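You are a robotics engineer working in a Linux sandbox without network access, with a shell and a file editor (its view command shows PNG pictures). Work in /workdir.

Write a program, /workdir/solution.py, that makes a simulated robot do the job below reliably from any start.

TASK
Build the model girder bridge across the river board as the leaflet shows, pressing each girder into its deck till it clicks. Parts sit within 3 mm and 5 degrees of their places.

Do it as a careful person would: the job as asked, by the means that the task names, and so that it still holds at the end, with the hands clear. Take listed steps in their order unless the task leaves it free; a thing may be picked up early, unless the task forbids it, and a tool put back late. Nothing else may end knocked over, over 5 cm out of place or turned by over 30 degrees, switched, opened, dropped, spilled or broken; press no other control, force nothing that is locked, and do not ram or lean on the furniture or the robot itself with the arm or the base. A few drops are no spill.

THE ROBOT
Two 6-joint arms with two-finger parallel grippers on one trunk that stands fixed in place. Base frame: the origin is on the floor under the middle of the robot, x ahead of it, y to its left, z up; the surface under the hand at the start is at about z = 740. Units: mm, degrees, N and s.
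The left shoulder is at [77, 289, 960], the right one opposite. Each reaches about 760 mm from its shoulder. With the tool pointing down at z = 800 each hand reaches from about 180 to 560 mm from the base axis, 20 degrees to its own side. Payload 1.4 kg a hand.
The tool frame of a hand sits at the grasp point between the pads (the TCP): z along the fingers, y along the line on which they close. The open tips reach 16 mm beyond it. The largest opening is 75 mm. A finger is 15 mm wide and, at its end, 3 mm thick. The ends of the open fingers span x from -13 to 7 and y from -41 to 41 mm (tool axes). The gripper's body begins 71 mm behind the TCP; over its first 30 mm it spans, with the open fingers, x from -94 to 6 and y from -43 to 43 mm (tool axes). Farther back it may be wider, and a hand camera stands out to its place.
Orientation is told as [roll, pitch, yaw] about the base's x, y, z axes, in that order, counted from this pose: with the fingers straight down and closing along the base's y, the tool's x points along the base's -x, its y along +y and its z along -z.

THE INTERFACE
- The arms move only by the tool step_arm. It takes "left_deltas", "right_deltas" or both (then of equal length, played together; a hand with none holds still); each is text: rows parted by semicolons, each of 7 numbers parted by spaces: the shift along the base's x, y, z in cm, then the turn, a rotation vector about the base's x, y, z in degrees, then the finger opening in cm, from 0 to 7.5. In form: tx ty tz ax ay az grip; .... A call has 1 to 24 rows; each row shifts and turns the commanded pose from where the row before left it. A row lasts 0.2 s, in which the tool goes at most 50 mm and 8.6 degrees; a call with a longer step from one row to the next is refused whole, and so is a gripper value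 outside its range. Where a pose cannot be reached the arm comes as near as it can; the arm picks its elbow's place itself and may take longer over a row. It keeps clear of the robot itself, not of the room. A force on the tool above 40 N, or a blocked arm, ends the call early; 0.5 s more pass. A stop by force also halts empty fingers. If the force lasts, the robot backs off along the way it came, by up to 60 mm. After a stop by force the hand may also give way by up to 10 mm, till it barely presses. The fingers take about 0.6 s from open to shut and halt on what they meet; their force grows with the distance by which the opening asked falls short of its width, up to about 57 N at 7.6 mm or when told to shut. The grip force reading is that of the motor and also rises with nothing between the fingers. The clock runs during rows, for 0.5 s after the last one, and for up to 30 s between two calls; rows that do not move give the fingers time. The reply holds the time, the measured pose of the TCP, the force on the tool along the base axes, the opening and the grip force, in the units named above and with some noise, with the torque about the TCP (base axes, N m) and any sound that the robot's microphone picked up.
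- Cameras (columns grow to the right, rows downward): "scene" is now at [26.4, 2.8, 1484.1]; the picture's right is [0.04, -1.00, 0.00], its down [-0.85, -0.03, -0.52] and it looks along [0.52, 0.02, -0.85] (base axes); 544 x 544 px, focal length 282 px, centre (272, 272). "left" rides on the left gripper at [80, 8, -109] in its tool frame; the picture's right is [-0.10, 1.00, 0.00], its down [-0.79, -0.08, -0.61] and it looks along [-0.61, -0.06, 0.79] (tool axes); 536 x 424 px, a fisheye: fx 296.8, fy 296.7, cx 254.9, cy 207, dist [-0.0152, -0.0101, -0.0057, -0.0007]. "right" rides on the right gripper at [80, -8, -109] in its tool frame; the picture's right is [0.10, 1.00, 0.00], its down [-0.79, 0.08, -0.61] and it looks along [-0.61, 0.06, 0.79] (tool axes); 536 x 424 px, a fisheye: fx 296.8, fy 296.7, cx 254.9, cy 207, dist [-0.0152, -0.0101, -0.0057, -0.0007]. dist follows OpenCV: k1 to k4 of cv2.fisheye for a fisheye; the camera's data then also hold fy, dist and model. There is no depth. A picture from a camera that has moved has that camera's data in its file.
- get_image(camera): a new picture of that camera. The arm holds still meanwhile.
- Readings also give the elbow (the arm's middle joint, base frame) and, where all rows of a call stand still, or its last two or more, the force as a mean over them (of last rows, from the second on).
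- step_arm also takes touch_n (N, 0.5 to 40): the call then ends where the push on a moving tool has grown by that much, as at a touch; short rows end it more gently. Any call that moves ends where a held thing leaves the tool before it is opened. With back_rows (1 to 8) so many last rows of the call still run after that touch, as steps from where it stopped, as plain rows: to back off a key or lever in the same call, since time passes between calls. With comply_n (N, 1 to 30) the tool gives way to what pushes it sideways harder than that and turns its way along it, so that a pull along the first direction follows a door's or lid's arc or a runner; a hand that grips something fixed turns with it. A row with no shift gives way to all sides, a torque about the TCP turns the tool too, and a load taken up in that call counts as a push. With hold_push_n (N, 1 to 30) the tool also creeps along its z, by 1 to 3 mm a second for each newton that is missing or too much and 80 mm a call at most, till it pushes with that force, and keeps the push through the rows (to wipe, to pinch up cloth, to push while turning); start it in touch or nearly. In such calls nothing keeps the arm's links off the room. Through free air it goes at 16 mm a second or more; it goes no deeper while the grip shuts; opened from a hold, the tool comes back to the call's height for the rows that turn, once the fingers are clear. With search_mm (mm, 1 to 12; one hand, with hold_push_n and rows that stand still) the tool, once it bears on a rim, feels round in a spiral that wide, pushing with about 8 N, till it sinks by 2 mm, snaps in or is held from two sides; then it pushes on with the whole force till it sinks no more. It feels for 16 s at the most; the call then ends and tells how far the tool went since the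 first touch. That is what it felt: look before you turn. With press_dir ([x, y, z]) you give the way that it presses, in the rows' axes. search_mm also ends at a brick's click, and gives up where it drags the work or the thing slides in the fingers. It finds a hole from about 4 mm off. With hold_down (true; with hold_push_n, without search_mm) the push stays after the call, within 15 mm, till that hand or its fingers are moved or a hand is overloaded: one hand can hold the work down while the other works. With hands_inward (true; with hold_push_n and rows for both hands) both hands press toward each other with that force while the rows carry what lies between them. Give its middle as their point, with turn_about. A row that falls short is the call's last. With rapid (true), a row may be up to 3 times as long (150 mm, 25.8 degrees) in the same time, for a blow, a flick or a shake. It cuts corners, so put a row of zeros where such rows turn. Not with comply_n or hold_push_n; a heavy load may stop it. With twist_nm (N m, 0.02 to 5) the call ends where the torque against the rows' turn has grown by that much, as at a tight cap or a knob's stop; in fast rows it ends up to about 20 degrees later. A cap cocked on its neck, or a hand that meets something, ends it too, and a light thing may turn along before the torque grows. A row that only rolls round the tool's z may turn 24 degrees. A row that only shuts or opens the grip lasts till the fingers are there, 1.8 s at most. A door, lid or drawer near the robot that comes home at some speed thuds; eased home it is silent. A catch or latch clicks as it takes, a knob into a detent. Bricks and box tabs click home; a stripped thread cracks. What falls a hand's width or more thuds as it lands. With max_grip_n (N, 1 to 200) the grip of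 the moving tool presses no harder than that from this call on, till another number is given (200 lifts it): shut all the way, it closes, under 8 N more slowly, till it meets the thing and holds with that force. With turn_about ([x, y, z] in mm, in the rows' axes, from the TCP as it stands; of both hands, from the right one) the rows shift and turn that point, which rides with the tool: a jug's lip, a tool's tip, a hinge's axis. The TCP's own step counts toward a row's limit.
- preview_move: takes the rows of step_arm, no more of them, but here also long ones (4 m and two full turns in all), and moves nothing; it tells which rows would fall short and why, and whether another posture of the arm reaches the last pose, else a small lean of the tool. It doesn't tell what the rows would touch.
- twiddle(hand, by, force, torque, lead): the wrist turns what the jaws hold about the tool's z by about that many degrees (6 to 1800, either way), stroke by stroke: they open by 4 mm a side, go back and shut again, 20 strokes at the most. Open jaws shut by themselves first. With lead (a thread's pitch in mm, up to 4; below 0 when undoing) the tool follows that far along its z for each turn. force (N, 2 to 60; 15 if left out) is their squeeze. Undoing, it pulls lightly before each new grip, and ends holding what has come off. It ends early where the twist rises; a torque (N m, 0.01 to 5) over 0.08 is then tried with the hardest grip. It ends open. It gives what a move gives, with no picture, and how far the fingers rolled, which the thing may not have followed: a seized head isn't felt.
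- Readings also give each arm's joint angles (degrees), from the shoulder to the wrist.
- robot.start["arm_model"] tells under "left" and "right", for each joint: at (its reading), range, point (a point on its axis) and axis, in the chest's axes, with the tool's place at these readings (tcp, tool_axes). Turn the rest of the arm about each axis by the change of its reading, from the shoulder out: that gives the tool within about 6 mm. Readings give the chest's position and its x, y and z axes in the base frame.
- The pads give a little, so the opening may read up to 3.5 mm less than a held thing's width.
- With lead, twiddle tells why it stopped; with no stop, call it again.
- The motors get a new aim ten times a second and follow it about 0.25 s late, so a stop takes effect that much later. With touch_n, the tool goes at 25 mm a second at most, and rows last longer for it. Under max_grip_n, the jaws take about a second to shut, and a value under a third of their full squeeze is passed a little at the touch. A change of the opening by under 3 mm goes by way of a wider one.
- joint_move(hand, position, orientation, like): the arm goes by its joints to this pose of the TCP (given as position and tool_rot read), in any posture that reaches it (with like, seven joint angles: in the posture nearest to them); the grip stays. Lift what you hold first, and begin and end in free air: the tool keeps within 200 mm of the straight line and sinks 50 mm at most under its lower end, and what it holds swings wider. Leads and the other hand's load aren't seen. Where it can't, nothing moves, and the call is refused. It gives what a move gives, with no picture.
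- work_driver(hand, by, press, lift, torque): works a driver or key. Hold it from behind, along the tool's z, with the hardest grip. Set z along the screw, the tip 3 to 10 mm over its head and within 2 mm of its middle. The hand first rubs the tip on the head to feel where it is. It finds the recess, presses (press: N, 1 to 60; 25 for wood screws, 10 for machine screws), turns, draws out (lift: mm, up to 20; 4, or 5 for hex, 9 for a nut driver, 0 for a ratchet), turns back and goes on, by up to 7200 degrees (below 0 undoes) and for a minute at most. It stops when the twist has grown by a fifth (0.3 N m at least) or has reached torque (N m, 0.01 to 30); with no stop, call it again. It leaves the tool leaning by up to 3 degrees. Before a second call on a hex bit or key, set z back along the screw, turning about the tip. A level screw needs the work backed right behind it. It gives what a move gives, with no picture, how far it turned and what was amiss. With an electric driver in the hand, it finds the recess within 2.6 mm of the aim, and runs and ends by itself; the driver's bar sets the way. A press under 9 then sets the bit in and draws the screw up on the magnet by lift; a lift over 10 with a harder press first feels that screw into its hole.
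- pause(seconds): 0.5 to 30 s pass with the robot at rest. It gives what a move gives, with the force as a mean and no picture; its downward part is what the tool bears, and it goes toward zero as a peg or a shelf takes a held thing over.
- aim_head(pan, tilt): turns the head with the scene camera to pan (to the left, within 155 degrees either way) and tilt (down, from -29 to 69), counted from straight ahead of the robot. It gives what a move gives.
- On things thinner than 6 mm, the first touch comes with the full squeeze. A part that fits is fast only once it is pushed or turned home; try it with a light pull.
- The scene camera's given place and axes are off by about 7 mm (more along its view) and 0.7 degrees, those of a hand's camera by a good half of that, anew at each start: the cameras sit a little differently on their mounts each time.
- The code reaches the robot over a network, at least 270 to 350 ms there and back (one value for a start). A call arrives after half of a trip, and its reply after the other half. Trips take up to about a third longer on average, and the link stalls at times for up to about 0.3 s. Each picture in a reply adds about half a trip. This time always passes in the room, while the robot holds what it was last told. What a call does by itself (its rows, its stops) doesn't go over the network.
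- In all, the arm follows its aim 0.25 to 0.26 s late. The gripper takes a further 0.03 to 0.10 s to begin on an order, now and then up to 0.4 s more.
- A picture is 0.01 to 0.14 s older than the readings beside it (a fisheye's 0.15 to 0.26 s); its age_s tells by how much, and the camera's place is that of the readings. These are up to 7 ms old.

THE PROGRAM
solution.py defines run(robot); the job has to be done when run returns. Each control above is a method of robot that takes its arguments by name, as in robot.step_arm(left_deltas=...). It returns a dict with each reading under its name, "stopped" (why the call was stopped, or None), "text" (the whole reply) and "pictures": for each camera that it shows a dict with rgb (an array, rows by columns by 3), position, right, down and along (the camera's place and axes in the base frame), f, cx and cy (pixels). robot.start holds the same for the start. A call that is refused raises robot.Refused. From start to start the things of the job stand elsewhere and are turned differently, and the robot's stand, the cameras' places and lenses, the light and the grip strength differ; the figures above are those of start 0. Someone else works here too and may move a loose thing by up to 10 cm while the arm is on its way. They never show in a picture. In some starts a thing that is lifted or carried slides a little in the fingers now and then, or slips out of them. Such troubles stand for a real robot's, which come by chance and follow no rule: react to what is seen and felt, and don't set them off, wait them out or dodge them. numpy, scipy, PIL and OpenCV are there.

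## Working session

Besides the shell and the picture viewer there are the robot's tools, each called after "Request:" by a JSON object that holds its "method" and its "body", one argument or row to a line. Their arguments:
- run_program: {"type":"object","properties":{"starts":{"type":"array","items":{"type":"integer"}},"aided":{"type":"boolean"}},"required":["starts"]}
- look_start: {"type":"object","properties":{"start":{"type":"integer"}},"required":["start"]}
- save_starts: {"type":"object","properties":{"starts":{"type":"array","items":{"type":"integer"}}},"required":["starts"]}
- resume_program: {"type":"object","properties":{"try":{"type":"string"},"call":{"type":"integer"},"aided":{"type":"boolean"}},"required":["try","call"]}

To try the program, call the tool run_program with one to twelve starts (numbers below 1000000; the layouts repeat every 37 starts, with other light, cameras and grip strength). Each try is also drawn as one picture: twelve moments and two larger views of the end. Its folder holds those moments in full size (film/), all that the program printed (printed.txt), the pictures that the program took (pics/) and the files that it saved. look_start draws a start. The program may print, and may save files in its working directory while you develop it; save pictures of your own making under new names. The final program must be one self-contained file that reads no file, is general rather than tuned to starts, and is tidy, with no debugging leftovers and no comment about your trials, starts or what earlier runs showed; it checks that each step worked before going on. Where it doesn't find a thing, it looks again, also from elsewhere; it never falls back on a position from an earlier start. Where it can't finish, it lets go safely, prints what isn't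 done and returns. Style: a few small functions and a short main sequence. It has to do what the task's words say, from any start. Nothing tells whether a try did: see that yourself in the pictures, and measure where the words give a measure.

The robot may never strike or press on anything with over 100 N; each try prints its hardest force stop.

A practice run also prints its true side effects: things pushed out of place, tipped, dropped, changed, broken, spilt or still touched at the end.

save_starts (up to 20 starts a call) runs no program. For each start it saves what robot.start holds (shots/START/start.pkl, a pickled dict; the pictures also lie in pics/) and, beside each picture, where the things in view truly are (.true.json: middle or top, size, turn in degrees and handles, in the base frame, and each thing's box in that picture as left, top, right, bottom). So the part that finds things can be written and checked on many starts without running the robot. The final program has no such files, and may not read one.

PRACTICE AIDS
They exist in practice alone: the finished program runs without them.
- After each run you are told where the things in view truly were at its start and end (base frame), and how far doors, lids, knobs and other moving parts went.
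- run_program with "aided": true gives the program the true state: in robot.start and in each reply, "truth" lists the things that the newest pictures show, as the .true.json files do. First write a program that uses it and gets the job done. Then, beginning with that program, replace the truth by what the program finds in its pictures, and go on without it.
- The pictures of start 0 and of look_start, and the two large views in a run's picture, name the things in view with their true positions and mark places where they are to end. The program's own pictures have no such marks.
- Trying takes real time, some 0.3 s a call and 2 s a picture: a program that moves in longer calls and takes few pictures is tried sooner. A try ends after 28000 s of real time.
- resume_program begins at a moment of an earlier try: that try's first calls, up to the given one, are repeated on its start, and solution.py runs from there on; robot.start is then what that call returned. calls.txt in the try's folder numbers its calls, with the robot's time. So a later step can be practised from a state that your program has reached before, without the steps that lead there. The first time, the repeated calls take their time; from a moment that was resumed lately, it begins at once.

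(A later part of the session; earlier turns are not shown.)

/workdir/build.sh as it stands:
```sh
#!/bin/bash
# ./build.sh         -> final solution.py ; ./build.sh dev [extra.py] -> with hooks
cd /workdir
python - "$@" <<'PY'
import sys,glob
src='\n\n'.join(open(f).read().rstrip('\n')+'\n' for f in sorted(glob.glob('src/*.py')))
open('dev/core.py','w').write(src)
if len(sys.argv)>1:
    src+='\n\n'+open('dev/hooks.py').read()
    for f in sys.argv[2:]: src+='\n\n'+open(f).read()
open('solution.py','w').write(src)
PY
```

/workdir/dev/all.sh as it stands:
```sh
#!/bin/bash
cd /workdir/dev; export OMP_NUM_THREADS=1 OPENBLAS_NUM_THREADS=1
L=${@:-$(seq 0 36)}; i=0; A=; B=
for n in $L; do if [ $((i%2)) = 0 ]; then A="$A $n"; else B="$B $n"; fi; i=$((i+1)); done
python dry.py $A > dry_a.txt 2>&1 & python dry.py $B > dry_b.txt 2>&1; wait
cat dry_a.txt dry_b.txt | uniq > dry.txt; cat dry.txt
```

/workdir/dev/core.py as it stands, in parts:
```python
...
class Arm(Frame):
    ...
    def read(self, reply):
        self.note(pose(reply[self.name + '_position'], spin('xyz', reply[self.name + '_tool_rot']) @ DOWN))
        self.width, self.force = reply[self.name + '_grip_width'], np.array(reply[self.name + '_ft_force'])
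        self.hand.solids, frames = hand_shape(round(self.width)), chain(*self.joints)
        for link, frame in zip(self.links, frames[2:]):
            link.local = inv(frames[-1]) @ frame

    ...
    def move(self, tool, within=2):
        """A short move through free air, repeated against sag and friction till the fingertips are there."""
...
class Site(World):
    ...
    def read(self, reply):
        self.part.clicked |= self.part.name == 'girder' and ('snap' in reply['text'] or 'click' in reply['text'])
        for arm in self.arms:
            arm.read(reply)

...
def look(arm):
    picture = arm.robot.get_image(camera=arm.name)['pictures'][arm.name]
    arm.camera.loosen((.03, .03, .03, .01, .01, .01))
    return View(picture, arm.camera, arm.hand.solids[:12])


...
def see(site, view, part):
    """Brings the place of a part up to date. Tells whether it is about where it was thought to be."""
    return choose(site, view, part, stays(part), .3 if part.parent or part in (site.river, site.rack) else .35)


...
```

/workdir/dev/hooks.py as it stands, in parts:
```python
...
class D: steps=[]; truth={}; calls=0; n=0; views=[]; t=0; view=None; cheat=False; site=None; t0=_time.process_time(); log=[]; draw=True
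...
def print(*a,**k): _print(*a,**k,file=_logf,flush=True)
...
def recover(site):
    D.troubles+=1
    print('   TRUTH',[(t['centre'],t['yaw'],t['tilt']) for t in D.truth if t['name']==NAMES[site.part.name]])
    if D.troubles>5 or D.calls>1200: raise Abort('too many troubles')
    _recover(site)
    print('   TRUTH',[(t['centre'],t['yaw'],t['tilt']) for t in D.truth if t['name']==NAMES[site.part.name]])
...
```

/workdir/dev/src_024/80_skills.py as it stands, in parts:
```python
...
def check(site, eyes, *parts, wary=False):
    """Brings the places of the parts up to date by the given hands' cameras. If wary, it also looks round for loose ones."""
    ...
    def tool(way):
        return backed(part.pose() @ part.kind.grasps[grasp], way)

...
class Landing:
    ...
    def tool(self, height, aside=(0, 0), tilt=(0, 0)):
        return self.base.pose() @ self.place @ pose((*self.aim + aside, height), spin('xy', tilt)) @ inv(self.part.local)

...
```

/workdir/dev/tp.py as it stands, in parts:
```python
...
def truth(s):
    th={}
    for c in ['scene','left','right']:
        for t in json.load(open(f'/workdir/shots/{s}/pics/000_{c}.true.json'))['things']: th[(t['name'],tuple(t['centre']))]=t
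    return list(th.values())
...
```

```bash
cd /workdir && cat src/80_skills.py src/85_boards.py src/87_mishaps.py src/90_job.py
```

```text
# ---------------------------------------------------------------- taking and placing

def check(site, eyes, *parts, wary=False):
    """Brings the places of the parts up to date by the given hands' cameras. If wary, it also looks round for loose ones."""
    if any(arm.held and not arm.holds() for arm in site.arms):
        raise Trouble(f'the {site.part.name} slipped out of the fingers')
    views = [look(arm) for arm in eyes]
    for part in parts:
        before = part.pose()
        seen = [wary and not part.parent and find(site, view, part, middle_of(part), 110) or see(site, view, part)
                for view in views]
        moved = norm(gap(before, part.pose())[:3]) > 20 and not isinstance(part.parent, Arm)
        if moved or not (any(seen) or part.seated):
            raise Trouble(f'the {part.name} is not where it was')


def watch(part):
    """Brings the free hand to where its camera sees the held part from the side."""
    return gaze(part.parent.other, middle_of(part), 250, 30, held=part)


def cheapest(site, part, costs):
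    """The arm and the grasp with the least cost."""
    if costs.min() == np.inf:
        raise Trouble(f'the {part.name} cannot be reached')
    side, grasp = part.tried = np.unravel_index(costs.argmin(), costs.shape)
    return site.arms[side], grasp


def guide(site, arm, part, grasp):
    """Guides the open hand onto a part by eye."""
    def tool(way):
        return backed(part.pose() @ part.kind.grasps[grasp], way)

    make_way(arm)
    arm.opening = part.kind.openings[grasp]
    arm.swing(tool(50))
    check(site, [arm], *[site.rack] * (part.parent is site.rack), part, wary=True)
    for way in 22, 0:
        arm.move(tool(way))
        check(site, [arm], part)
    arm.move(tool(0))


def pinch(site, arm, part, grasp):
    guide(site, arm, part, grasp)
    arm.grip(0, part.kind.squeeze)
    if not arm.grips(part, grasp):
        raise Trouble(f'the fingers missed the {part.name}')


def let_go(arm):
    """Opens the hand and draws it back."""
    arm.relax()
    arm.held = None
    arm.grip(arm.width + 16)
    arm.slide(backed(arm.pose(), 55))


def pick(site, part, costs):
    """Takes a part from where it lies, or from the other hand."""
    arm, grasp = cheapest(site, part, costs)
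    pinch(site, arm, part, grasp)
    part.attach(arm, 1.5)
    arm.held, part.grasp = part, grasp
    if arm.other.held:
        let_go(arm.other)
    else:
        arm.slide(raised(arm.pose(), 28))
    if part.name != 'girder':
        check(site, [arm], part)


class Landing:
    """The setting down of a held part onto a place on a base."""

    def __init__(self, site, part, base, place, depth):
        self.site, self.part, self.base, self.place, self.depth = site, part, base, place, depth
        self.arm, self.eyes, self.aim = part.parent, [part.parent], np.zeros(2)

    def tool(self, height, aside=(0, 0), tilt=(0, 0)):
        return self.base.pose() @ self.place @ pose((*self.aim + aside, height), spin('xy', tilt)) @ inv(self.part.local)

    def pushing(self, tool, force):
        """The command under which the part, at this tool pose, presses down with a force."""
        return self.arm.joints_for(tool) + self.arm.strain((tool @ self.part.local)[:3, 3], (0, 0, -force))

    def miss(self, eyes):
        """Looks how far the part is off its place."""
        check(self.site, eyes, *dict.fromkeys([self.site.river, self.base, self.part]))
        return gap(np.eye(4), inv(self.base.pose() @ self.place) @ self.part.pose())

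    def approach(self):
        make_way(self.arm)
        self.arm.swing(self.tool(self.depth + 22))
        if self.part.name not in MASONRY:
            self.eyes.insert(0, watch(self.part))
        check(self.site, self.eyes[:1], self.site.river, self.part, wary=True)

    def hover(self, height, *slant):
        self.arm.slide(self.tool(height + 8, *slant))
        self.miss(self.eyes)
        for above in 4.5, 2, 0:
            self.arm.move(self.tool(height + above, *slant), 99)

    def lower(self):
        self.hover(self.depth + 1.5)
        self.arm.go(self.arm.joints_for(self.tool(-4)), pace=3)

    def feed(self, side):
        """Lowers a girder lightly: straight, or tilted to a side and drawn along till its tabs catch in their slots."""
        ahead = abs(side) * np.sign(self.part.local[2, 1])
        drag, tilt = 2 * np.array([side, ahead]), np.array([-2.5 * ahead, 5 * side])
        low = self.depth + 2.4 * abs(side)
        self.hover(low + 1.5, -drag, tilt)
        tools = (self.tool(low, -drag, tilt), self.tool(low - 1, 1.5 * drag, tilt),
                 self.tool(self.depth - 2, 1.5 * drag, tilt * (0, 1)), self.tool(self.depth - 3))
        keys = [self.arm.rest] + [self.pushing(tool, 1.7) for tool in tools]
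        self.arm.play(np.vstack([np.linspace(a, b, 4 + 2 * abs(side))[1:] for a, b in zip(keys, keys[1:])]))

    def press(self):
        """Presses a girder down, harder and harder, till it clicks or is seen to be all the way down."""
        self.aim = np.zeros(2)
        for force in 3, 7, 14:
            if not self.part.clicked:
                self.arm.go(self.pushing(self.tool(0), force), pace=5)
        self.part.clicked = self.part.clicked or self.miss(self.eyes[:1])[2] < 1.8

    def settle(self, attempt):
        """One try at getting the part all the way down. A miss shifts the aim of the next."""
        girder = self.part.name == 'girder'
        side = (0, 1, 0, -1)[attempt % 4] * girder
        self.feed(side) if girder else self.lower()
        miss = np.zeros(6) if self.part.clicked else self.miss(self.eyes[:1])
        if girder and miss[2] < self.depth - .5:
            self.press()
        elif not side:
            self.aim = np.clip(.6 * (self.aim - miss[:2]), -1.5, 1.5)
        self.arm.relax()
        return self.part.clicked if girder else miss[2] < 2.5

    def release(self):
        """Lets go, and makes sure that the part has stayed behind."""
        arm, part, hold = self.arm, self.part, self.part.local
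        part.attach(self.site.river, 1)
        let_go(arm)
        try:
            self.miss(self.eyes[:1])
        except Trouble:
            arm.grip(0, part.kind.squeeze)
            if arm.grips(part, part.grasp):
                arm.held = part
                part.attach(arm, 3, hold)
            raise


def set_down(site, part, base, place, depth):
    landing = Landing(site, part, base, place, depth)
    landing.approach()
    if not any(landing.settle(attempt) for attempt in range(10)):
        raise Trouble(f'the {part.name} does not go onto its place')
    landing.release()


def hand_over(site, part, route, place):
    giver = part.parent
    make_way(giver)
    giver.swing(place @ inv(part.local))
    check(site, [watch(part)], part)
    costs = meeting_costs(site, part, part.pose()[None])[:, 0] + route.onward + part.kind.clash[part.grasp]
    costs[site.arms.index(giver)] = np.inf
    pick(site, part, costs)


def filled(site, name, base, seat):
    """Whether a part sits right on a seat. If so, it counts as built in from now on."""
    for part in site.parts[name]:
        for turn in part.kind.turns:
            place = base.pose() @ seat @ flat(0, 0, 0, turn)
            near = (norm(gap(place, part.pose()).reshape(2, 3), axis=1) < (2.7 + 3 * part.clicked, 4)).all()
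            if near and part.known and not isinstance(part.parent, Arm) and (part.clicked or name != 'girder'):
                part.attach(site.river, .3, inv(site.river.pose()) @ place)
                part.seated = True
                return True
    return False


def install(site, name, base, seat):
    """Brings the handiest part of a kind to a seat on a base."""
    def pick_costs(part):
        return hold_costs(site, part, part.pose()[None])[:, 0] + route.onward

    if not any(arm.held for arm in site.arms):
        search(site, site.parts[name])
    if filled(site, name, base, seat):
        return
    parts = [part for part in site.parts[name] if part.known and not (part.seated or part.clicked)]
    if not parts:
        raise Trouble(f'no {name} was found')
    route = Route(site, parts[0], base, seat)
    site.part = part = min(parts, key=lambda part: -1 if isinstance(part.parent, Arm) else pick_costs(part).min())
    if part.parent is site.rack and pick_costs(part).min() > route.onward.min() + 35:
        shift(site, site.rack, max(site.rack.pose()[0, 3] - 28, 400))
        site.part = part
    for _ in range(5):
        if not isinstance(part.parent, Arm):
            pick(site, part, pick_costs(part))
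        stop, place = route.stops[route.options[site.arms.index(part.parent), :, part.grasp].argmin()]
        if stop == 'meeting':
            hand_over(site, part, route, place)
        elif stop == 'rest':
            set_down(site, part, site.river, place, 0)
            part.attach(None, 1)
        else:
            set_down(site, part, base, place, part.kind.depth)
            break
    if not filled(site, name, base, seat):
        raise Trouble(f'the {name} does not sit right')
# ---------------------------------------------------------------- moving the boards

def drag(site, arm, board, goal):
    """Slides a board along x step by step, with a force that grows while it sticks."""
    start, way, force = arm.pose(), np.sign(goal - board.pose()[0, 3]), 1.5
    for _ in range(24):
        before, step = arm.pose(), min(way * (goal - board.pose()[0, 3]), 9 - 3 * way)
        if step < 2.5:
            return
        tool = pose((before[0, 3] - start[0, 3] + way * step, 0, 0)) @ start
        arm.go(arm.joints_for(tool) + arm.strain(before[:3, 3], force * np.array([way, 0, .25 * (way > 0)])), pace=20)
        moved = gap(before, arm.pose())[:3] * (1, 1, 0)
        force = min(force + 1.5 * (way * moved[0] < step / 2), 13)
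        board.local = pose(moved) @ board.local
        check(site, [arm], board)


def shift(site, board, *goals):
    """Slides a board to each of the goals in turn. It is held by a peg or a rail, or else pushed at its side."""
    kind, site.part, way = board.kind, board, goals[0] - board.pose()[0, 3]
    costs = hold_costs(site, board, board.pose()[None])[:, 0] + kind.costs + kind.doubts
    costs += [effort(arm, pose((way, 0, 0)) @ board.pose() @ kind.grasps) for arm in site.arms]
    if board is site.river:
        costs += np.where(kind.firm == (way < 0), 5 * np.abs(kind.grasps[:, 0, 1]) + 3 * kind.grasps[:, 2, 2], np.inf)
    arm, grasp = cheapest(site, board, costs)
    (pinch if kind.firm[grasp] else guide)(site, arm, board, grasp)
    for goal in goals:
        drag(site, arm, board, goal)
    let_go(arm)
    if abs(board.pose()[0, 3] - goals[-1]) > 14:
        raise Trouble(f'the {board.name} does not slide')


def draw_near(site, board, wish, limit):
    """Draws a far board toward the wished x, and a little back again to leave room beside it.

    It goes no farther from its place than it may stay, unless it would then lie beyond the limit.
    """
    goal = np.clip(board.home[0, 3] - 43, wish, limit)
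    if board.known and board.pose()[0, 3] > goal + 12:
        shift(site, board, goal - 13, goal)


def put_back(site, board):
    if board.known and board.pose()[0, 3] < board.home[0, 3] - 48:
        shift(site, board, board.home[0, 3] - 32)
# ---------------------------------------------------------------- mishaps

def relocate(site, part):
    part.attach(None, 2)
    part.known = find(site, gaze_at(site, part), part, middle_of(part), 120) or part is site.river
    return part.known


def give_up_rack(site):
    """Without the rack, its girders have to be looked for one by one."""
    for girder in site.rack.group()[1:]:
        girder.attach(None, 2)
        girder.known = False


def recover(site):
    """Brings the hands clear after a mishap, and looks for the part in work unless a hand still holds it."""
    part = site.part
    part.doubt_grasp()
    for arm in site.arms:
        if arm.opening < 75 and (part.clicked or not arm.holds()):
            let_go(arm)
    for arm in site.arms:
        if arm.held:
            arm.relax()
            return arm.slide(raised(arm.pose(), 25))
    if site.rack in (part, part.parent) and not relocate(site, site.rack):
        give_up_rack(site)
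    elif not (part.seated or part.parent is site.rack and see(site, gaze_at(site, part), part)):
        relocate(site, part)


def persist(site, action, *jobs):
    """Does an action for each job. After a mishap it recovers and tries again, with empty hands on another job first."""
    waiting, mishaps, shaken = list(jobs), 0, False
    while waiting:
        try:
            if shaken:
                recover(site)
                if not any(arm.held for arm in site.arms):
                    waiting.append(waiting.pop(0))
            shaken = False
            action(site, *waiting[0])
            waiting.pop(0)
        except Trouble as trouble:
            mishaps, shaken = mishaps + 1, True
            if mishaps > 12:
                raise
            print(f'Trying again: {trouble}.')


def lay_aside(site, arm):
    """Lowers the held part over a free spot nearby."""
    points = carry(arm.held.pose(), arm.held.points[::3])
    shifts = grid(range(-200, 1, 40), range(-160, 161, 40), [TABLE + 14 - points[:, 2].min()])
    tools = pose(shifts) @ arm.pose()
    room = np.minimum(hand_room(tools, arm.width, site.obstacles()), clearance(points + shifts[:, None], site.obstacles()))
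    tool = tools[(effort(arm, tools) - room + norm(shifts, axis=1) / 100).argmin()]
    arm.swing(raised(tool, 30))
    arm.slide(raised(tool, -8))


def withdraw(site):
    """Empties both hands and takes them away from the work."""
    for arm in site.arms:
        with suppress(Trouble):
            if arm.holds() and not arm.held.clicked:
                lay_aside(site, arm)
        with suppress(Trouble):
            if arm.held or arm.opening == 0:
                let_go(arm)
            park(arm)
# ---------------------------------------------------------------- the job

def get_bearings(site):
    """Measures where each camera sits on its hand, finds the river board, and learns each arm's errors from it."""
    river = site.river
    for arm in site.arms:
        site.match(View(site.robot.start['pictures'][arm.name], arm.camera), [arm.hand], .2)
    for arm in site.arms:
        park(arm)
    for pan, tilt in (0, 55), (15, 50), (-15, 60):
        site.robot.aim_head(pan=pan, tilt=tilt)
        picture = site.robot.get_image(camera='scene')['pictures']['scene']
        site.head.parent.local = camera_pose(picture)
        river.known = find(site, View(picture, site.head), river, (550, 0), 200)
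        if river.known:
            break
    else:
        raise Trouble('the river board was not found')
    site.leaflet.local = pose(river.pose()[:3, 3])
    for arm in site.arms:
        for y, way, lean, turn in (40, 330, 10, 0), (150, 220, 10, -50), (150, 220, 10, 50), (90, 200, 40, 0):
            see(site, look(gaze(arm, carry(river.pose(), (0, y * arm.side, 20)), way, lean, turn)), river)
    river.home = river.pose()


def survey(site, names, x, y):
    """Finds the loose parts of some kinds, starting where the kit keeps them beside the river board."""
    parts = [part for name in names for part in site.parts[name] if not part.known]
    for part in parts:
        part.local = site.river.home @ pose((x, y, 0))
    search(site, parts)


def find_rack(site):
    for x, girder in zip((-75, -25, 25, 75), site.parts['girder']):
        girder.attach(site.rack, (.5, 2, .3, .2, 1.5, .3), flat(x, 0, 7))
        girder.known = True
    survey(site, ['rack'], -100, -370)
    site.rack.home = site.rack.pose()
    if not site.rack.known:
        give_up_rack(site)


def inspect(site):
    """Looks over the whole bridge with both hands."""
    unseen = [part for parts in site.parts.values() for part in parts if part.seated]
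    for arm in site.arms:
        for y, lean in (50, 45), (140, 20):
            view = look(gaze(arm, carry(site.river.pose(), (0, y * arm.side, 90)), 260, lean))
            see(site, view, site.river)
            unseen = [part for part in unseen if not see(site, view, part)]
    if unseen:
        raise Trouble(f'the {unseen[0].name} is not seen in its place')


def build(site):
    """The steps of the leaflet: abutments and footing, pier, decks, far girders, near girders, bracings."""
    def girders(x):
        return [('girder', deck, flat(x * np.sign(deck.local[0, 0]), 0, 2)) for deck in decks]

    river, rack = site.river, site.rack
    persist(site, draw_near, (river, 535, 556))
    persist(site, find_rack, ())
    persist(site, survey, (['deck', 'bracing'], -200, 0), (MASONRY, -130, 370))
    persist(site, install, ('abutment', river, flat(0, -182.6, 20, 180)), ('abutment', river, flat(0, 182.6, 20)),
            ('footing', river, flat(0, 0, 20)))
    persist(site, install, ('pier', river, flat(0, 0, 40)))
    persist(site, install, *[('deck', river, flat(0, 92 * sign, 76)) for sign in SIGNS])
    decks = sorted(site.parts['deck'], key=lambda deck: abs(deck.pose()[1, 3]))
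    persist(site, install, *girders(23.5))
    persist(site, draw_near, (rack, 475, 483))
    persist(site, install, *girders(-23.5))
    persist(site, install, *[('bracing', deck, flat(0, 0, 75)) for deck in decks])
    persist(site, put_back, [rack], [river])


def run(robot):
    site = Site(robot)
    try:
        get_bearings(site)
        build(site)
        inspect(site)
        print('The bridge is built.')
    except (Trouble, robot.Refused) as trouble:
        missing = [part.name for parts in list(site.parts.values())[2:] for part in parts if not part.seated]
        print(f'Stopped, as {trouble}. Not yet built in: {", ".join(missing) or "nothing"}.')
    finally:
        withdraw(site)
```

```bash
cd /workdir && cat dev/dry.py
```

```text
"""Kinematic dry run of the whole program on a layout: perfect arm, perfect sight."""
from tp import *
import core,os
class Bot:
    class Refused(Exception): pass
    def __init__(s,n):
        s.start=pickle.load(open(f'/workdir/shots/{n}/start.pkl','rb')); s.calls=0; s.nrows=0
        s.P={a:pose(s.start[a+'_position'],spin('xyz',s.start[a+'_tool_rot'])@DOWN) for a in('left','right')}; s.w={'left':75,'right':75}
    def reply(s):
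        r={'text':'','stopped':None}
        for a,P in s.P.items():
            r[a+'_position']=P[:3,3]; r[a+'_tool_rot']=Rotation.from_matrix(P[:3,:3]@DOWN).as_euler('xyz',degrees=True); r[a+'_grip_width']=s.w[a]; r[a+'_ft_force']=[0,0,0]
        return r
    def preview_move(s,**k): return {'text':''}
    def aim_head(s,**k): pass
    def step_arm(s,**k):
        a='left' if 'left_deltas' in k else 'right'; s.calls+=1
        rows=np.array([r.split() for r in k[a+'_deltas'].split(';')],float); assert len(rows)<=24
        for r in rows:
            assert norm(r[:3])<=5 and norm(r[3:6])<=8.6,r
            s.P[a]=pose(s.P[a][:3,3]+10*r[:3],Rotation.from_rotvec(r[3:6],degrees=True).as_matrix()@s.P[a][:3,:3]); s.nrows+=1
        s.w[a]=10*r[6] or s.shut[a]
        return s.reply()
    shut={}
def say(*a): OUT.append(' '.join(str(x) for x in a))
def dry(n,dx=0):
    global OUT; OUT=[]; t0=time.process_time()
    bot=Bot(n); site=Site(bot); th=truth(n); true={}
    for name,parts in site.parts.items():
        for p,t in zip(parts,[t for t in th if t['name']==NAMES[name]]):
            true[p]=flat(*t['centre'][:2],max(t['foot_top_z'][0],740),(t['yaw']+180)%180-90)
            if name=='abutment': true[p]=flat(*t['centre'][:2],max(t['foot_top_z'][0],740),t['yaw']+90)
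    rng=np.random.default_rng(n+1000*int(os.environ.get('SEED',0)))
    if os.environ.get('SEED'):
        for arm in site.arms: arm.local=arm.local+np.r_[rng.normal(size=6)*(1.5,1.5,1.5,2,2,2),np.zeros(12)]; arm.parent.correct(rng.normal(size=6)*(4,4,4,.8,.8,.8))
    db=[t for t in th if t['name']=='deck board']; edge=[db[0]['centre'][0]+80 if db else true[site.parts['bracing'][0]][0,3]+123]
    river=site.river; river.local=true[river]; river.known=True; river.home=river.pose(); site.leaflet.local=pose(river.pose()[:3,3])
    core.look=lambda arm:None; core.see=lambda *a:True
    def find(site,view,part,middle,radius):
        if part.known: return True
        if part in true: part.attach(None,0,true[part]); return True
    core.find=find
    def search(site,parts):
        for p in parts:
            if not p.known:
                if p not in true: say('unseen',p.name); true[p]=flat(river.home[0,3]-100,river.home[1,3]+560,740)
                p.known=find(site,None,p,0,0); gaze_at(site,p)
    core.search=search
    def cheapest(site,part,costs):
        arm,g=_cheapest(site,part,costs); bot.shut[arm.name]=part.kind.widths[g]; say(part.name[:3],arm.name[0].upper()+'%.0f'%costs.min()); return arm,g
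    core.cheapest=cheapest
    def drag(site,arm,board,goal):
        d=goal-board.pose()[0,3]; tool=pose((d,0,0))@arm.pose(); m=arm.margin(tool); arm.slide(tool); board.local=pose((d,0,0))@board.local; say('drag%+.0f'%d+('(margin %.0f!)'%m if m<2 else ''))
        if board is river and goal-75<edge[0]:
            for p in site.parts['deck']+site.parts['bracing']:
                if p in true: true[p]=pose((goal-75-edge[0],0,0))@true[p]
            edge[0]=goal-75
        if board is river:
            for p in site.parts['deck']:
                if p in true: true[p]=pose((min(0,goal-75-carry(true[p],p.points)[:,0].max()),0,0))@true[p]
    core.drag=drag
    def settle(s,attempt):
        s.hover(s.depth+1.5); s.arm.move(s.tool(0)); s.part.clicked=s.part.name=='girder'
        m=gap(s.arm.pose(),s.tool(0))
        if norm(m)>1: say('SEATMISS',m)
        return True
    Landing.settle=settle
    def swing(s,*tools):
        _swing(s,*tools)
        m=gap(s.pose(),tools[0])
        if norm(m)>2: say('MISS',m)
    Arm.swing=swing
    def passes(s,way):
        l=s.lack(way)
        if l>10:
            tools=s.parent.pose()@np.array([chain(*j+s.local[:6])[-1] for j in way]); load=carry(s.held.local,s.held.points[::3]) if s.held else np.zeros((1,3))
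            R=np.array([[hand_room(tools,max(s.width,s.opening),[b]),clearance(load_points(tools,load),[b])] for b in s.obstacles()]); k=np.unravel_index(R.argmin(),R.shape)
            say('[LACK%.0f'%l,s.name[0],sys._getframe(3).f_code.co_name,s.obstacles()[k[0]].name,'HL'[k[1]],'room%.0f'%R.min(),'@%d/%d]'%(k[2],len(way)))
        return True
    Arm.passes=passes
    if os.environ.get('WHY'):
        def brief(k,c):
            out=[]
            for p in np.unique(carry_pads(k).round(0),axis=0):
                for flip in (0,1):
                    m=(norm(carry_pads(k)-p,axis=1)<1)&(c<np.inf)&(FL(k)==flip)
                    if m.any(): out.append('%s%s:'%(p.astype(int),'+-'[flip])+','.join('%.0f(%.0f)'%(LEAN(k)[g],c[g]) for g in np.flatnonzero(m)))
            return ''.join('\n          '+o for o in out)
        def carry_pads(k): return (k.grasps@np.r_[PAD,1])[:,:3]
        def FL(k): return (k.grasps[:,:3,1]@(1,.7,.3)<0).astype(int)
        def LEAN(k): return np.degrees(np.arctan2(k.grasps[:,2,0],-k.grasps[:,2,2]))
        def install(site,name,base,seat):
            def ch(site,part,costs):
                if costs.min()>float(os.environ['WHY']): raise Trouble('x')
                return cheapest(site,part,costs)
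            core.cheapest=ch
            try: _install(site,name,base,seat)
            except Trouble:
                ps=[p for p in site.parts[name] if p.known and not p.seated]; k=ps[0].kind
                seats=np.array([base.pose()@seat@flat(0,0,0,t) for t in k.turns]); c=hold_costs(site,ps[0],seats)+np.where(k.firm,0,np.inf)
                say('\n  >>',name,'seat',seats[0][:3,3],yaw_of(seats[0]).round())
                for a in (0,1):
                    say('\n     seat arm',a,brief(k,c[a,0]))
                    for p in ps: say('\n     pick arm',a,p.pose()[:3,3],yaw_of(p.pose()).round(),brief(k,hold_costs(site,p,p.pose()[None])[a,0]))
                print(n,*OUT); os._exit(0)
        core.install=install
    core.print=lambda t:say('\n   !!',t)
    try:
        for arm in site.arms: park(arm)
        build(site); inspect(site)
    except Trouble as e: say('\n   FAILED',e)
    print(n,'x%.0f'%river.home[0,3],*OUT,'| rows',bot.nrows,'cpu %.0f'%(time.process_time()-t0),flush=True)
_install=core.install; _cheapest=core.cheapest; _swing=Arm.swing
for n in sys.argv[1:]: dry(int(n))
```

```bash
cd /workdir && python - <<'E'
import re
p='src/80_skills.py'; s=open(p).read()
s=s.replace("""        if moved or not (any(seen) or part.seated):""","""        if moved or not (any(seen) or part.seated or part.parent is site.rack):""")
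s=s.replace("""    check(site, [arm], *[site.rack] * (part.parent is site.rack), part, wary=True)
    for way in 22, 0:
        arm.move(tool(way))
        check(site, [arm], part)
    arm.move(tool(0))
""","""    aims = [site.rack, part] if part.parent is site.rack else [part]
    check(site, [arm], *aims, wary=True)
    arm.move(tool(22))
    check(site, [arm], *aims)
    arm.move(tool(0))
    see(site, look(arm), part)
    arm.move(tool(0))
""")
open(p,'w').write(s)
p='dev/hooks.py'; s=open(p).read()
s=s.replace("D.troubles>5 or D.calls>1200","D.troubles>7 or D.calls>1400")
open(p,'w').write(s)
E
./build.sh dev; cd dev; cat tp.py | head -20; python - <<'E'
from tp import *
for n in range(37):
    th=truth(n); g=lambda nm:[t for t in th if t['name']==nm]
    f=lambda t:'%4.0f %4.0f %4.0f'%(t['centre'][0],t['centre'][1],(t['yaw']+180)%180-90)
    print(n,'river',f(g('river board')[0]),'| deckb',*[f(t) for t in g('deck board')],'| rack',*[f(t) for t in g('girder board')],'| decks',*[f(t) for t in g('bridge deck')],'| br',*[f(t) for t in g('top bracing')])
E
```

```text
from core import *
import pickle,json,time,sys
np.set_printoptions(precision=1,suppress=True,linewidth=200)
NAMES={'river board':'river board','rack':'girder board','abutment':'stone abutment','footing':'pointed pier footing','pier':'stone pier','deck':'bridge deck','girder':'lattice girder','bracing':'top bracing'}
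def truth(s):
    th={}
    for c in ['scene','left','right']:
        for t in json.load(open(f'/workdir/shots/{s}/pics/000_{c}.true.json'))['things']: th[(t['name'],tuple(t['centre']))]=t
    return list(th.values())
class Fake:
    def __init__(s,n): s.start=pickle.load(open(f'/workdir/shots/{n}/start.pkl','rb'))
import core
KIT=kit(); core.kit=lambda:KIT
def site_of(n):
    site=Site(Fake(n)); th=truth(n)
    for name,parts in site.parts.items():
        for p,t in zip(parts,[t for t in th if t['name']==NAMES[name]]):
            p.local=flat(*t['centre'][:2],max(t['foot_top_z'][0],740),(t['yaw']+180)%180-90); p.known=True
    site.leaflet.local=pose(site.river.pose()[:3,3]); return site,th
SEATS=[('abutment',flat(0,182.6,20)),('abutment',flat(0,-182.6,20,180)),('footing',flat(0,0,20)),('pier',flat(0,0,40)),('deck',flat(0,92.4,76)),('deck',flat(0,-92.4,76)),
0 river  565   21   -1 | deckb  385   30    0 | rack  518 -373   14 | decks  428  -78    0  428  138    0 | br  342  -45    0  342  105    0
1 river  635   35    6 | deckb  435   30    0 | rack  564 -329   -8 | decks  478  -78    0  478  138    0 | br  392  -45    0  392  105    0
2 river  472  133    3 | deckb  285  130    0 | rack  405 -247   -9 | decks  328   22    0  328  238    0 | br  242   55    0  242  205    0
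3 river  579  -77   -2 | deckb  385  -70    0 | rack  523 -451    5 | decks  317 -304  -11  428   38    0 | br  342 -145    0  342    5    0
4 river  452  -23    1 | deckb  240  -19   -1 | rack  376 -381   -2 | decks  282 -127   -1  284   89   -1 | br  197  -94   -1  198   56   -1
5 river  594  -20   -2 | deckb  385  -20    0 | rack  528 -374   -1 | decks  428 -128    0  428   88    0 | br  342  -95    0  342   55    0
6 river  570   80    0 | deckb  385   80    0 | rack  524 -306   19 | decks  428  -28    0  428  188    0 | br  342    5    0  342  155    0
7 river  579   24    1 | deckb  385   30    0 | rack  517 -350   13 | decks  428  -78    0  428  138    0 | br  342  -45    0  342  105    0
8 river  597   74    3 | deckb  385   77    1 | rack  522 -307  -17 | decks  321 -174  -10  426  186    1 | br  343    1    1  340  151    1
9 river  647  -81   -3 | deckb  435  -70    0 | rack  560 -454  -11 | decks  478 -178    0  478   38    0 | br  392 -145    0  392    5    0
10 river  589   32   -4 | deckb  392   28    2 | rack  519 -373    1 | decks  439  -78    2  431  137    2 | br  352  -48    2  347  101    2
11 river  594   17   -1 | deckb | rack  515 -349  -10 | decks  429  -79    2  421  137    2 | br  341  -49    2  336  101    2
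12 river  498  137    4 | deckb  285  130    0 | rack  424 -274  -12 | decks  328   22    0  328  238    0 | br  242   55    0  242  205    0
13 river  501  -14    0 | deckb  285  -20    0 | rack  423 -387    3 | decks  328 -128    0  267  263  -28 | br  242  -95    0  242   55    0
14 river  583  -14   -4 | deckb  391  -22    1 | rack  516 -383   11 | decks  436 -130    1  432   86    1 | br  350  -98    1  347   52    1
15 river  483   79    4 | deckb  285   80    0 | rack  410 -325  -16 | decks  328  -28    0  328  188    0 | br  242    5    0  242  155    0
16 river  584  -23   -1 | deckb  385  -20    0 | rack  517 -399  -15 | decks  306 -287    4  428   88    0 | br  342  -95    0  342   55    0
17 river  591  -12    0 | deckb  382  -19   -2 | rack  523 -409    8 | decks  421 -166   -3  429   87   -2 | br  336  -92   -2  342   58   -2
18 river  488  -24    0 | deckb  303  -21    4 | rack  422 -393    5 | decks  352 -126    4  339   90    4 | br  264  -98    4  255   52    4
19 river  589  -78    0 | deckb  381  -73    5 | rack  526 -426    4 | decks  450 -190    4  414   39    5 | br  344 -151    5  331   -2    5
20 river  587   40    2 | deckb  385   30    0 | rack  518 -371  -10 | decks  428  -78    0  428  138    0 | br  342  -45    0  342  105    0
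21 river  638   34   -1 | deckb | rack  565 -332    0 | decks  490  -76   -3  500  139   -3 | br  406  -39   -3  413  110   -3
22 river  530   75    1 | deckb  332   77    1 | rack  461 -291    1 | decks  381  -55  -11  373  186    1 | br  290    1    1  288  151    1
23 river  482  -33    1 | deckb  285  -20    0 | rack  422 -388   -1 | decks  328 -128    0  328   88    0 | br  242  -95    0  242   55    0
24 river  626   29   -1 | deckb  435   30    0 | rack  569 -357    5 | decks  478  -78    0  478  138    0 | br  392  -45    0  392  105    0
25 river  581   78   -2 | deckb  385   80    0 | rack  530 -310  -10 | decks  428  -28    0  428  188    0 | br  342    5    0  342  155    0
26 river  584  139    1 | deckb  392  126    5 | rack  522 -237  -15 | decks  445   22    5  425  237    5 | br  356   47    5  343  196    5
27 river  570  -72   -1 | deckb | rack  512 -446    3 | decks  426 -211   -3  303  272   -3 | br  343 -143    1  339    7    1
28 river  570  130    0 | deckb  385  130    0 | rack  506 -235   -8 | decks  428   22    0  428  238    0 | br  342   55    0  342  205    0
29 river  600   -6    0 | deckb  385  -20    0 | rack  529 -393    5 | decks  355 -270   -7  432  114  -13 | br  342  -95    0  342   55    0
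30 river  551  -30    0 | deckb  335  -20    0 | rack  477 -416   -3 | decks  290 -275   18  260  222   -4 | br  292  -95    0  292   55    0
31 river  589   78   -8 | deckb  385   80    0 | rack  513 -307   12 | decks  428  -28    0  428  188    0 | br  342    5    0  342  155    0
32 river  600  -66    3 | deckb  385  -70    0 | rack  506 -472   -3 | decks  428 -178    0  358  177  -32 | br  342 -145    0  342    5    0
33 river  564  -19   -1 | deckb  385  -20    0 | rack  528 -402    8 | decks  326 -260  -20  428   88    0 | br  342  -95    0  342   55    0
34 river  604   79    3 | deckb  407   81    2 | rack  517 -327   -3 | decks  453  -26    2  448  251    5 | br  366    4    2  361  154    2
35 river  594  -20   -2 | deckb  396  -19    1 | rack  508 -399   -6 | decks  441 -126    1  437   90    1 | br  354  -95    1  351   55    1
36 river  531  134   -1 | deckb | rack  458 -273  -17 | decks  385  -22   -9  378  238    0 | br  292   55    0  292  205    0
```

```bash
cd /workdir && time timeout 570 dev/all.sh 26 25 24 10 11 21 28 32 34 6 1 31 9 5 3 17 | cut -c1-420
```

```text
26 x584 riv L7 drag-56 drag+13 abu L3 abu L14 abu L2 foo L3 pie L1 dec L4 dec L3 gir R8 rac R2 drag-28 gir L48 gir R16 rac R1 drag-28 drag+13 gir R4 gir R18 gir L6 bra L5 bra L13 | rows 2178 cpu 29
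24 x626 riv L17 drag-83 drag+13 abu L13 abu R0 abu L29 abu L0 foo L5 pie L3 dec R5 dec L3 gir R3 rac R2 drag-28 gir R50 gir L37 gir R14 rac R2 drag-71 drag+13 gir R1 gir R17 gir L2 bra R10 bra L12 rac R1 drag+54 riv L13 drag+38 | rows 2659 cpu 30
11 x594 riv L13 drag-56 drag+13 abu L11 abu R0 abu L25 abu L0 foo L7 pie L14 dec R5 dec L3 gir R4 gir R25 gir L11 rac R2 drag-53 drag+13 gir R3 gir R20 gir L1 bra R8 bra L10 | rows 2201 cpu 29
28 x570 riv L6 drag-48 drag+13 abu L11 abu L0 foo L3 pie L0 dec L4 dec L3 gir L7 rac R2 drag-28 gir L49 gir R16 gir R3 gir R18 gir L5 bra L4 bra L14 | rows 2025 cpu 30
34 x604 riv L12 drag-61 drag+13 abu L13 abu R1 abu L30 abu L5 foo L5 pie L1 dec L9 dec L4 gir R17 gir L3 gir R21 gir L4 rac R2 drag-55 drag+13 gir R6 gir R23 gir L2 bra L17 bra R3 bra L6 | rows 2542 cpu 30
1 x635 riv L17 drag-92 drag+13 abu L13 abu R1 abu L0 foo L6 pie L5 dec L12 dec L6 gir R16 gir L3 gir R15 gir L1 rac R2 drag-94 drag+13 gir R6 gir R23 gir L0 bra R24 bra L4 rac R1 drag+49 riv L14 drag+47 | rows 2359 cpu 29
9 x647 riv R17 drag-104 drag+13 abu L13 abu R1 abu L26 abu L0 foo L16 pie R3 dec R3 dec L9 gir R22 gir L9 gir R9 rac R2 drag-90 drag+13 gir R6 rac R1 drag-28 gir R4 bra R17 bra L3 bra R6 rac R2 drag+73 riv R13 drag+59 | rows 2503 cpu 30
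3 x579 riv R8 drag-56 drag+13 abu L16 abu R0 abu L25 abu L0 foo L14 pie R8 dec R2 dec R11 gir R7 gir R5 rac R2 drag-56 drag+13 gir R1 gir R2 bra L13 bra R5 | rows 2118 cpu 31
25 x581 riv L8 drag-56 drag+13 abu L6 abu L0 foo L2 pie L1 dec L5 dec L4 gir R6 rac R2 drag-28 gir L49 gir R17 rac R1 drag-32 drag+13 gir R1 gir R19 gir L3 bra L7 bra L14 | rows 2086 cpu 29
10 x589 riv L12 drag-56 drag+13 abu L14 abu R1 abu L34 abu L0 foo L3 pie L2 dec R4 dec L11 gir R4 rac R2 drag-28 gir R51 gir L38 gir R11 rac R1 drag-28 drag+13 gir R1 gir R18 gir L3 bra R8 bra L20 | rows 2465 cpu 32
21 x638 riv L17 drag-95 drag+13 abu L12 abu R0 abu L29 abu L0 foo L4 pie L2 dec R6 dec L3 gir R8 rac R2 drag-28 gir R51 gir L37 gir R14 rac R2 drag-67 drag+13 gir R3 gir R23 gir L2 bra R13 bra L10 rac R1 drag+50 riv L13 drag+50 | rows 2608 cpu 30
32 x600 riv R12 drag-57 drag+13 abu L12 abu R1 abu L2 foo L18 pie L28 pie R0 dec R5 dec L7 gir R9 gir R38 gir L15 rac R2 drag-44 drag+13 gir R5 gir R6 bra L11 bra R17 | rows 2155 cpu 29
6 x570 riv L7 drag-48 drag+13 abu L6 abu L11 foo L4 pie L0 dec R6 dec L2 gir R4 gir R20 gir L6 rac R1 drag-56 drag+13 gir R1 gir R16 gir L3 bra L9 bra L14 | rows 2098 cpu 30
31 x589 riv L8 drag-56 drag+13 abu L7 abu L0 foo L3 pie L1 dec L3 dec L54 dec R38 dec L24 gir R4 rac R1 drag-28 gir L46 gir R17 gir R1 rac R1 drag-28 gir R52 gir L39 gir R10 bra R8 bra L15 rac R1 drag+24 | rows 2543 cpu 31
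5 x594 riv R13 drag-56 drag+13 abu L11 abu R1 abu L0 foo L11 pie L7 dec R3 dec L4 gir R22 gir L8 gir R4 rac R2 drag-58 drag+13 gir R14 gir L1 gir R5 bra L14 bra R6 | rows 2246 cpu 29
17 x591 riv R13 drag-56 drag+13 abu L12 abu R1 abu L25 abu L0 foo L7 pie L4 dec R3 dec L4 gir R14 gir L2 gir R4 rac R1 drag-56 drag+13 gir R6 gir R2 bra L8 bra R8 | rows 2225 cpu 29
real	4m6.060s
user	7m49.512s
sys	0m15.125s
```

```bash
cd /workdir/dev && export OMP_NUM_THREADS=1; (WHY=40 python -u dry.py 25 | cut -c1-260 > w1.txt &  WHY=40 python -u dry.py 10 | cut -c1-260 > w2.txt; wait); cat w1.txt w2.txt | grep -v '^$' | head -120
```

```text
25 riv L8 drag-56 drag+13 abu L6 abu L0 foo L2 pie L1 dec L5 dec L4 gir R6 rac R2 drag-28 
  >> girder seat [564.7 169.1 818. ] -2.0 
     seat arm 0 
          [  0 -26  68]+:-110(7),-100(1),-90(0)
          [  0 -26  68]-:21(2),31(1),41(0),51(0),61(3)
          [ 0 26 68]+:-100(2),-90(0)
          [ 0 26 68]-:21(1),31(0),41(1) 
     pick arm 0 [ 477.4 -305.7  747. ] -10.0 
          [  0 -62  47]+:-40(7),-30(2),-20(1),-10(0),-0(0),10(0),20(0),30(1),40(1),50(5)
          [  0 -62  47]-:-40(6),-30(2),-20(1),-10(0),-0(0),10(0),20(1)
          [  0 -47  67]+:-40(8),-30(3),-20(1),-10(0),-0(0),10(0),20(0),30(1),40(1),50(4)
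          [  0 -47  67]-:-40(3),-30(1),-20(0),-10(0),-0(0),10(1),20(1),30(2),40(5)
          [  0 -24  67]+:-30(4),-20(2),-10(1),-0(0),10(0),20(0),30(0),40(1),50(2)
          [  0 -24  67]-:-50(8),-40(2),-30(1),-20(0),-10(0),-0(0),10(1),20(1),30(3)
          [ 0  0 67]+:-30(7),-20(3),-10(1),-0(0),10(0),20(0),30(0),40(1),50(1),60(4)
          [ 0  0 67]-:-50(6),-40(1),-30(0),-20(0),-10(0),-0(0),10(1),20(2),30(5)
          [ 0 24 67]+:-20(4),-10(2),-0(1),10(0),20(0),30(0),40(0),50(1),60(3)
          [ 0 24 67]-:-60(12),-50(4),-40(1),-30(0),-20(0),-10(0),-0(1),10(1),20(3)
          [ 0 47 67]+:-20(6),-10(3),-0(1),10(1),20(0),30(0),40(1)
          [ 0 47 67]-:-60(9),-50(3),-40(0),-30(0),-20(0),-10(0),-0(1),10(2),20(5)
          [ 0 62 47]+:-10(4),-0(2),10(1),20(1)
          [ 0 62 47]-:-50(5),-40(2),-30(0),-20(0),-10(0),-0(0),10(1),20(5) 
     pick arm 0 [ 526.6 -314.3  747. ] -10.0 
          [  0 -62  47]+:-40(7),-30(2),-20(1),-10(1),-0(1),10(1),20(1),30(2),40(7)
          [  0 -62  47]-:-40(5),-30(2),-20(1),-10(1),-0(1),10(1),20(2)
          [  0 -47  67]+:-30(4),-20(2),-10(1),-0(1),10(1),20(2),30(3),40(6)
          [  0 -47  67]-:-40(4),-30(2),-20(1),-10(1),-0(1),10(2),20(3),30(8)
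          [  0 -24  67]+:-30(7),-20(3),-10(2),-0(1),10(1),20(1),30(2),40(3)
          [  0 -24  67]-:-50(9),-40(2),-30(1),-20(1),-10(1),-0(2),10(2),20(5)
          [ 0  0 67]+:-20(4),-10(2),-0(1),10(1),20(1),30(1),40(2),50(4)
          [ 0  0 67]-:-50(5),-40(1),-30(1),-20(1),-10(1),-0(2),10(4)
          [ 0 24 67]+:-20(6),-10(2),-0(1),10(1),20(1),30(1),40(1),50(2),60(8)
          [ 0 24 67]-:-60(11),-50(4),-40(1),-30(1),-20(1),-10(1),-0(2),10(6)
          [ 0 47 67]+:-10(3),-0(1),10(1),20(1),30(1),40(2)
          [ 0 47 67]-:-60(8),-50(3),-40(1),-30(1),-20(1),-10(1),-0(3)
          [ 0 62 47]+:-10(3),-0(1),10(1),20(1)
          [ 0 62 47]-:-50(5),-40(2),-30(0),-20(0),-10(1),-0(2) 
     pick arm 0 [ 575.9 -323.   747. ] -10.0 
          [ 0 24 67]+:20(8)
          [ 0 47 67]+:20(5),30(4),40(7)
          [ 0 47 67]-:-50(10),-40(6)
          [ 0 62 47]+:10(6),20(3)
          [ 0 62 47]-:-50(7),-40(4),-30(4) 
     seat arm 1 
          [  0 -26  68]-:21(7) 
     pick arm 1 [ 477.4 -305.7  747. ] -10.0 
          [ 0 26 68]+:-130(6),-120(6)
          [ 0 26 68]-:61(4) 
     pick arm 1 [ 526.6 -314.3  747. ] -10.0  
     pick arm 1 [ 575.9 -323.   747. ] -10.0 
10 riv L12 drag-56 drag+13 abu L14 abu R1 abu L34 abu L0 foo L3 pie L2 dec R4 dec L11 gir R4 rac R2 drag-28 
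  >> girder seat [575.9 122.1 818. ] -4.0 
     seat arm 0 
          [  0 -26  68]+:-110(6),-100(1),-90(1)
          [  0 -26  68]-:21(4),31(2),41(1),51(0),61(0)
          [ 0 26 68]+:-100(2),-90(0)
          [ 0 26 68]-:21(1),31(1),41(0),51(1) 
     pick arm 0 [ 466.  -373.4  747. ] 1.0 
          [  0 -62  47]+:-50(5),-40(2),-30(0),-20(0),-10(0),-0(0),10(1),20(5)
          [  0 -62  47]-:-10(5),-0(2),10(1),20(1)
          [  0 -47  67]+:-60(7),-50(3),-40(0),-30(0),-20(0),-10(0),-0(1),10(2),20(5)
          [  0 -47  67]-:-10(4),-0(2),10(1),20(1),30(0),40(1)
          [  0 -24  67]+:-60(10),-50(3),-40(0),-30(0),-20(0),-10(0),-0(1),10(1),20(3)
          [  0 -24  67]-:-20(6),-10(2),-0(1),10(1),20(0),30(0),40(0),50(1),60(2)
          [ 0  0 67]+:-50(5),-40(1),-30(0),-20(0),-10(0),-0(0),10(1),20(2),30(6)
          [ 0  0 67]-:-20(4),-10(1),-0(1),10(0),20(0),30(0),40(0),50(1),60(2)
          [ 0 24 67]+:-50(8),-40(1),-30(0),-20(0),-10(0),-0(0),10(1),20(1),30(3)
          [ 0 24 67]-:-30(6),-20(2),-10(1),-0(0),10(0),20(0),30(0),40(1),50(1),60(11)
          [ 0 47 67]+:-40(3),-30(1),-20(0),-10(0),-0(0),10(0),20(1),30(2),40(6)
          [ 0 47 67]-:-30(4),-20(1),-10(1),-0(0),10(0),20(0),30(0),40(1),50(8)
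          [ 0 62 47]+:-40(6),-30(1),-20(0),-10(0),-0(0),10(0),20(1)
          [ 0 62 47]-:-40(10),-30(3),-20(1),-10(0),-0(0),10(0),20(0),30(1),40(35) 
     pick arm 0 [ 516.  -372.6  747. ] 1.0 
          [  0 -62  47]+:-50(5),-40(2),-30(0),-20(0),-10(1),-0(2)
          [  0 -62  47]-:-10(4),-0(2),10(1),20(1)
          [  0 -47  67]+:-60(7),-50(3),-40(0),-30(0),-20(1),-10(1),-0(3)
          [  0 -47  67]-:-10(3),-0(1),10(1),20(1),30(0),40(1)
          [  0 -24  67]+:-60(9),-50(3),-40(1),-30(1),-20(1),-10(1),-0(2),10(5)
          [  0 -24  67]-:-20(6),-10(2),-0(1),10(1),20(1),30(1),40(1),50(1),60(4)
          [ 0  0 67]+:-60(24),-50(4),-40(1),-30(1),-20(1),-10(1),-0(2),10(3)
          [ 0  0 67]-:-20(4),-10(2),-0(1),10(1),20(1),30(1),40(1),50(2),60(30)
          [ 0 24 67]+:-50(14),-40(2),-30(1),-20(1),-10(1),-0(1),10(2),20(5)
          [ 0 24 67]-:-30(7),-20(3),-10(1),-0(1),10(1),20(1),30(1),40(2),50(5)
          [ 0 47 67]+:-50(36),-40(3),-30(1),-20(1),-10(1),-0(1),10(2),20(3)
          [ 0 47 67]-:-30(4),-20(2),-10(1),-0(1),10(1),20(1),30(2),40(3)
          [ 0 62 47]+:-30(2),-20(1),-10(1),-0(1),10(1),20(2)
          [ 0 62 47]-:-40(7),-30(2),-20(1),-10(1),-0(1),10(1),20(1),30(2) 
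     pick arm 0 [ 566.  -371.7  747. ] 1.0 
          [  0 -62  47]+:-50(6),-40(3),-30(2),-20(6)
          [  0 -62  47]-:10(3),20(2)
          [  0 -47  67]+:-60(11),-50(5),-40(2),-30(3)
          [  0 -47  67]-:10(5),20(3),30(2),40(3)
          [  0 -24  67]+:-50(8),-40(4),-30(4),-20(7)
          [  0 -24  67]-:10(5),20(3),30(3),40(4)
          [ 0  0 67]+:-40(7),-30(5),-20(6)
          [ 0  0 67]-:10(5),20(4),30(5)
          [ 0 24 67]+:-30(8),-20(7)
          [ 0 24 67]-:10(6),20(7)
          [ 0 47 67]-:10(8)
          [ 0 62 47]+:-20(5),-10(4),-0(5)
          [ 0 62 47]-:-10(5),-0(4),10(5) 
     seat arm 1 
          [  0 -26  68]-:21(6),31(8)
          [ 0 26 68]-:21(7) 
     pick arm 1 [ 466.  -373.4  747. ] 1.0  
     pick arm 1 [ 516.  -372.6  747. ] 1.0  
     pick arm 1 [ 566.  -371.7  747. ] 1.0 
```

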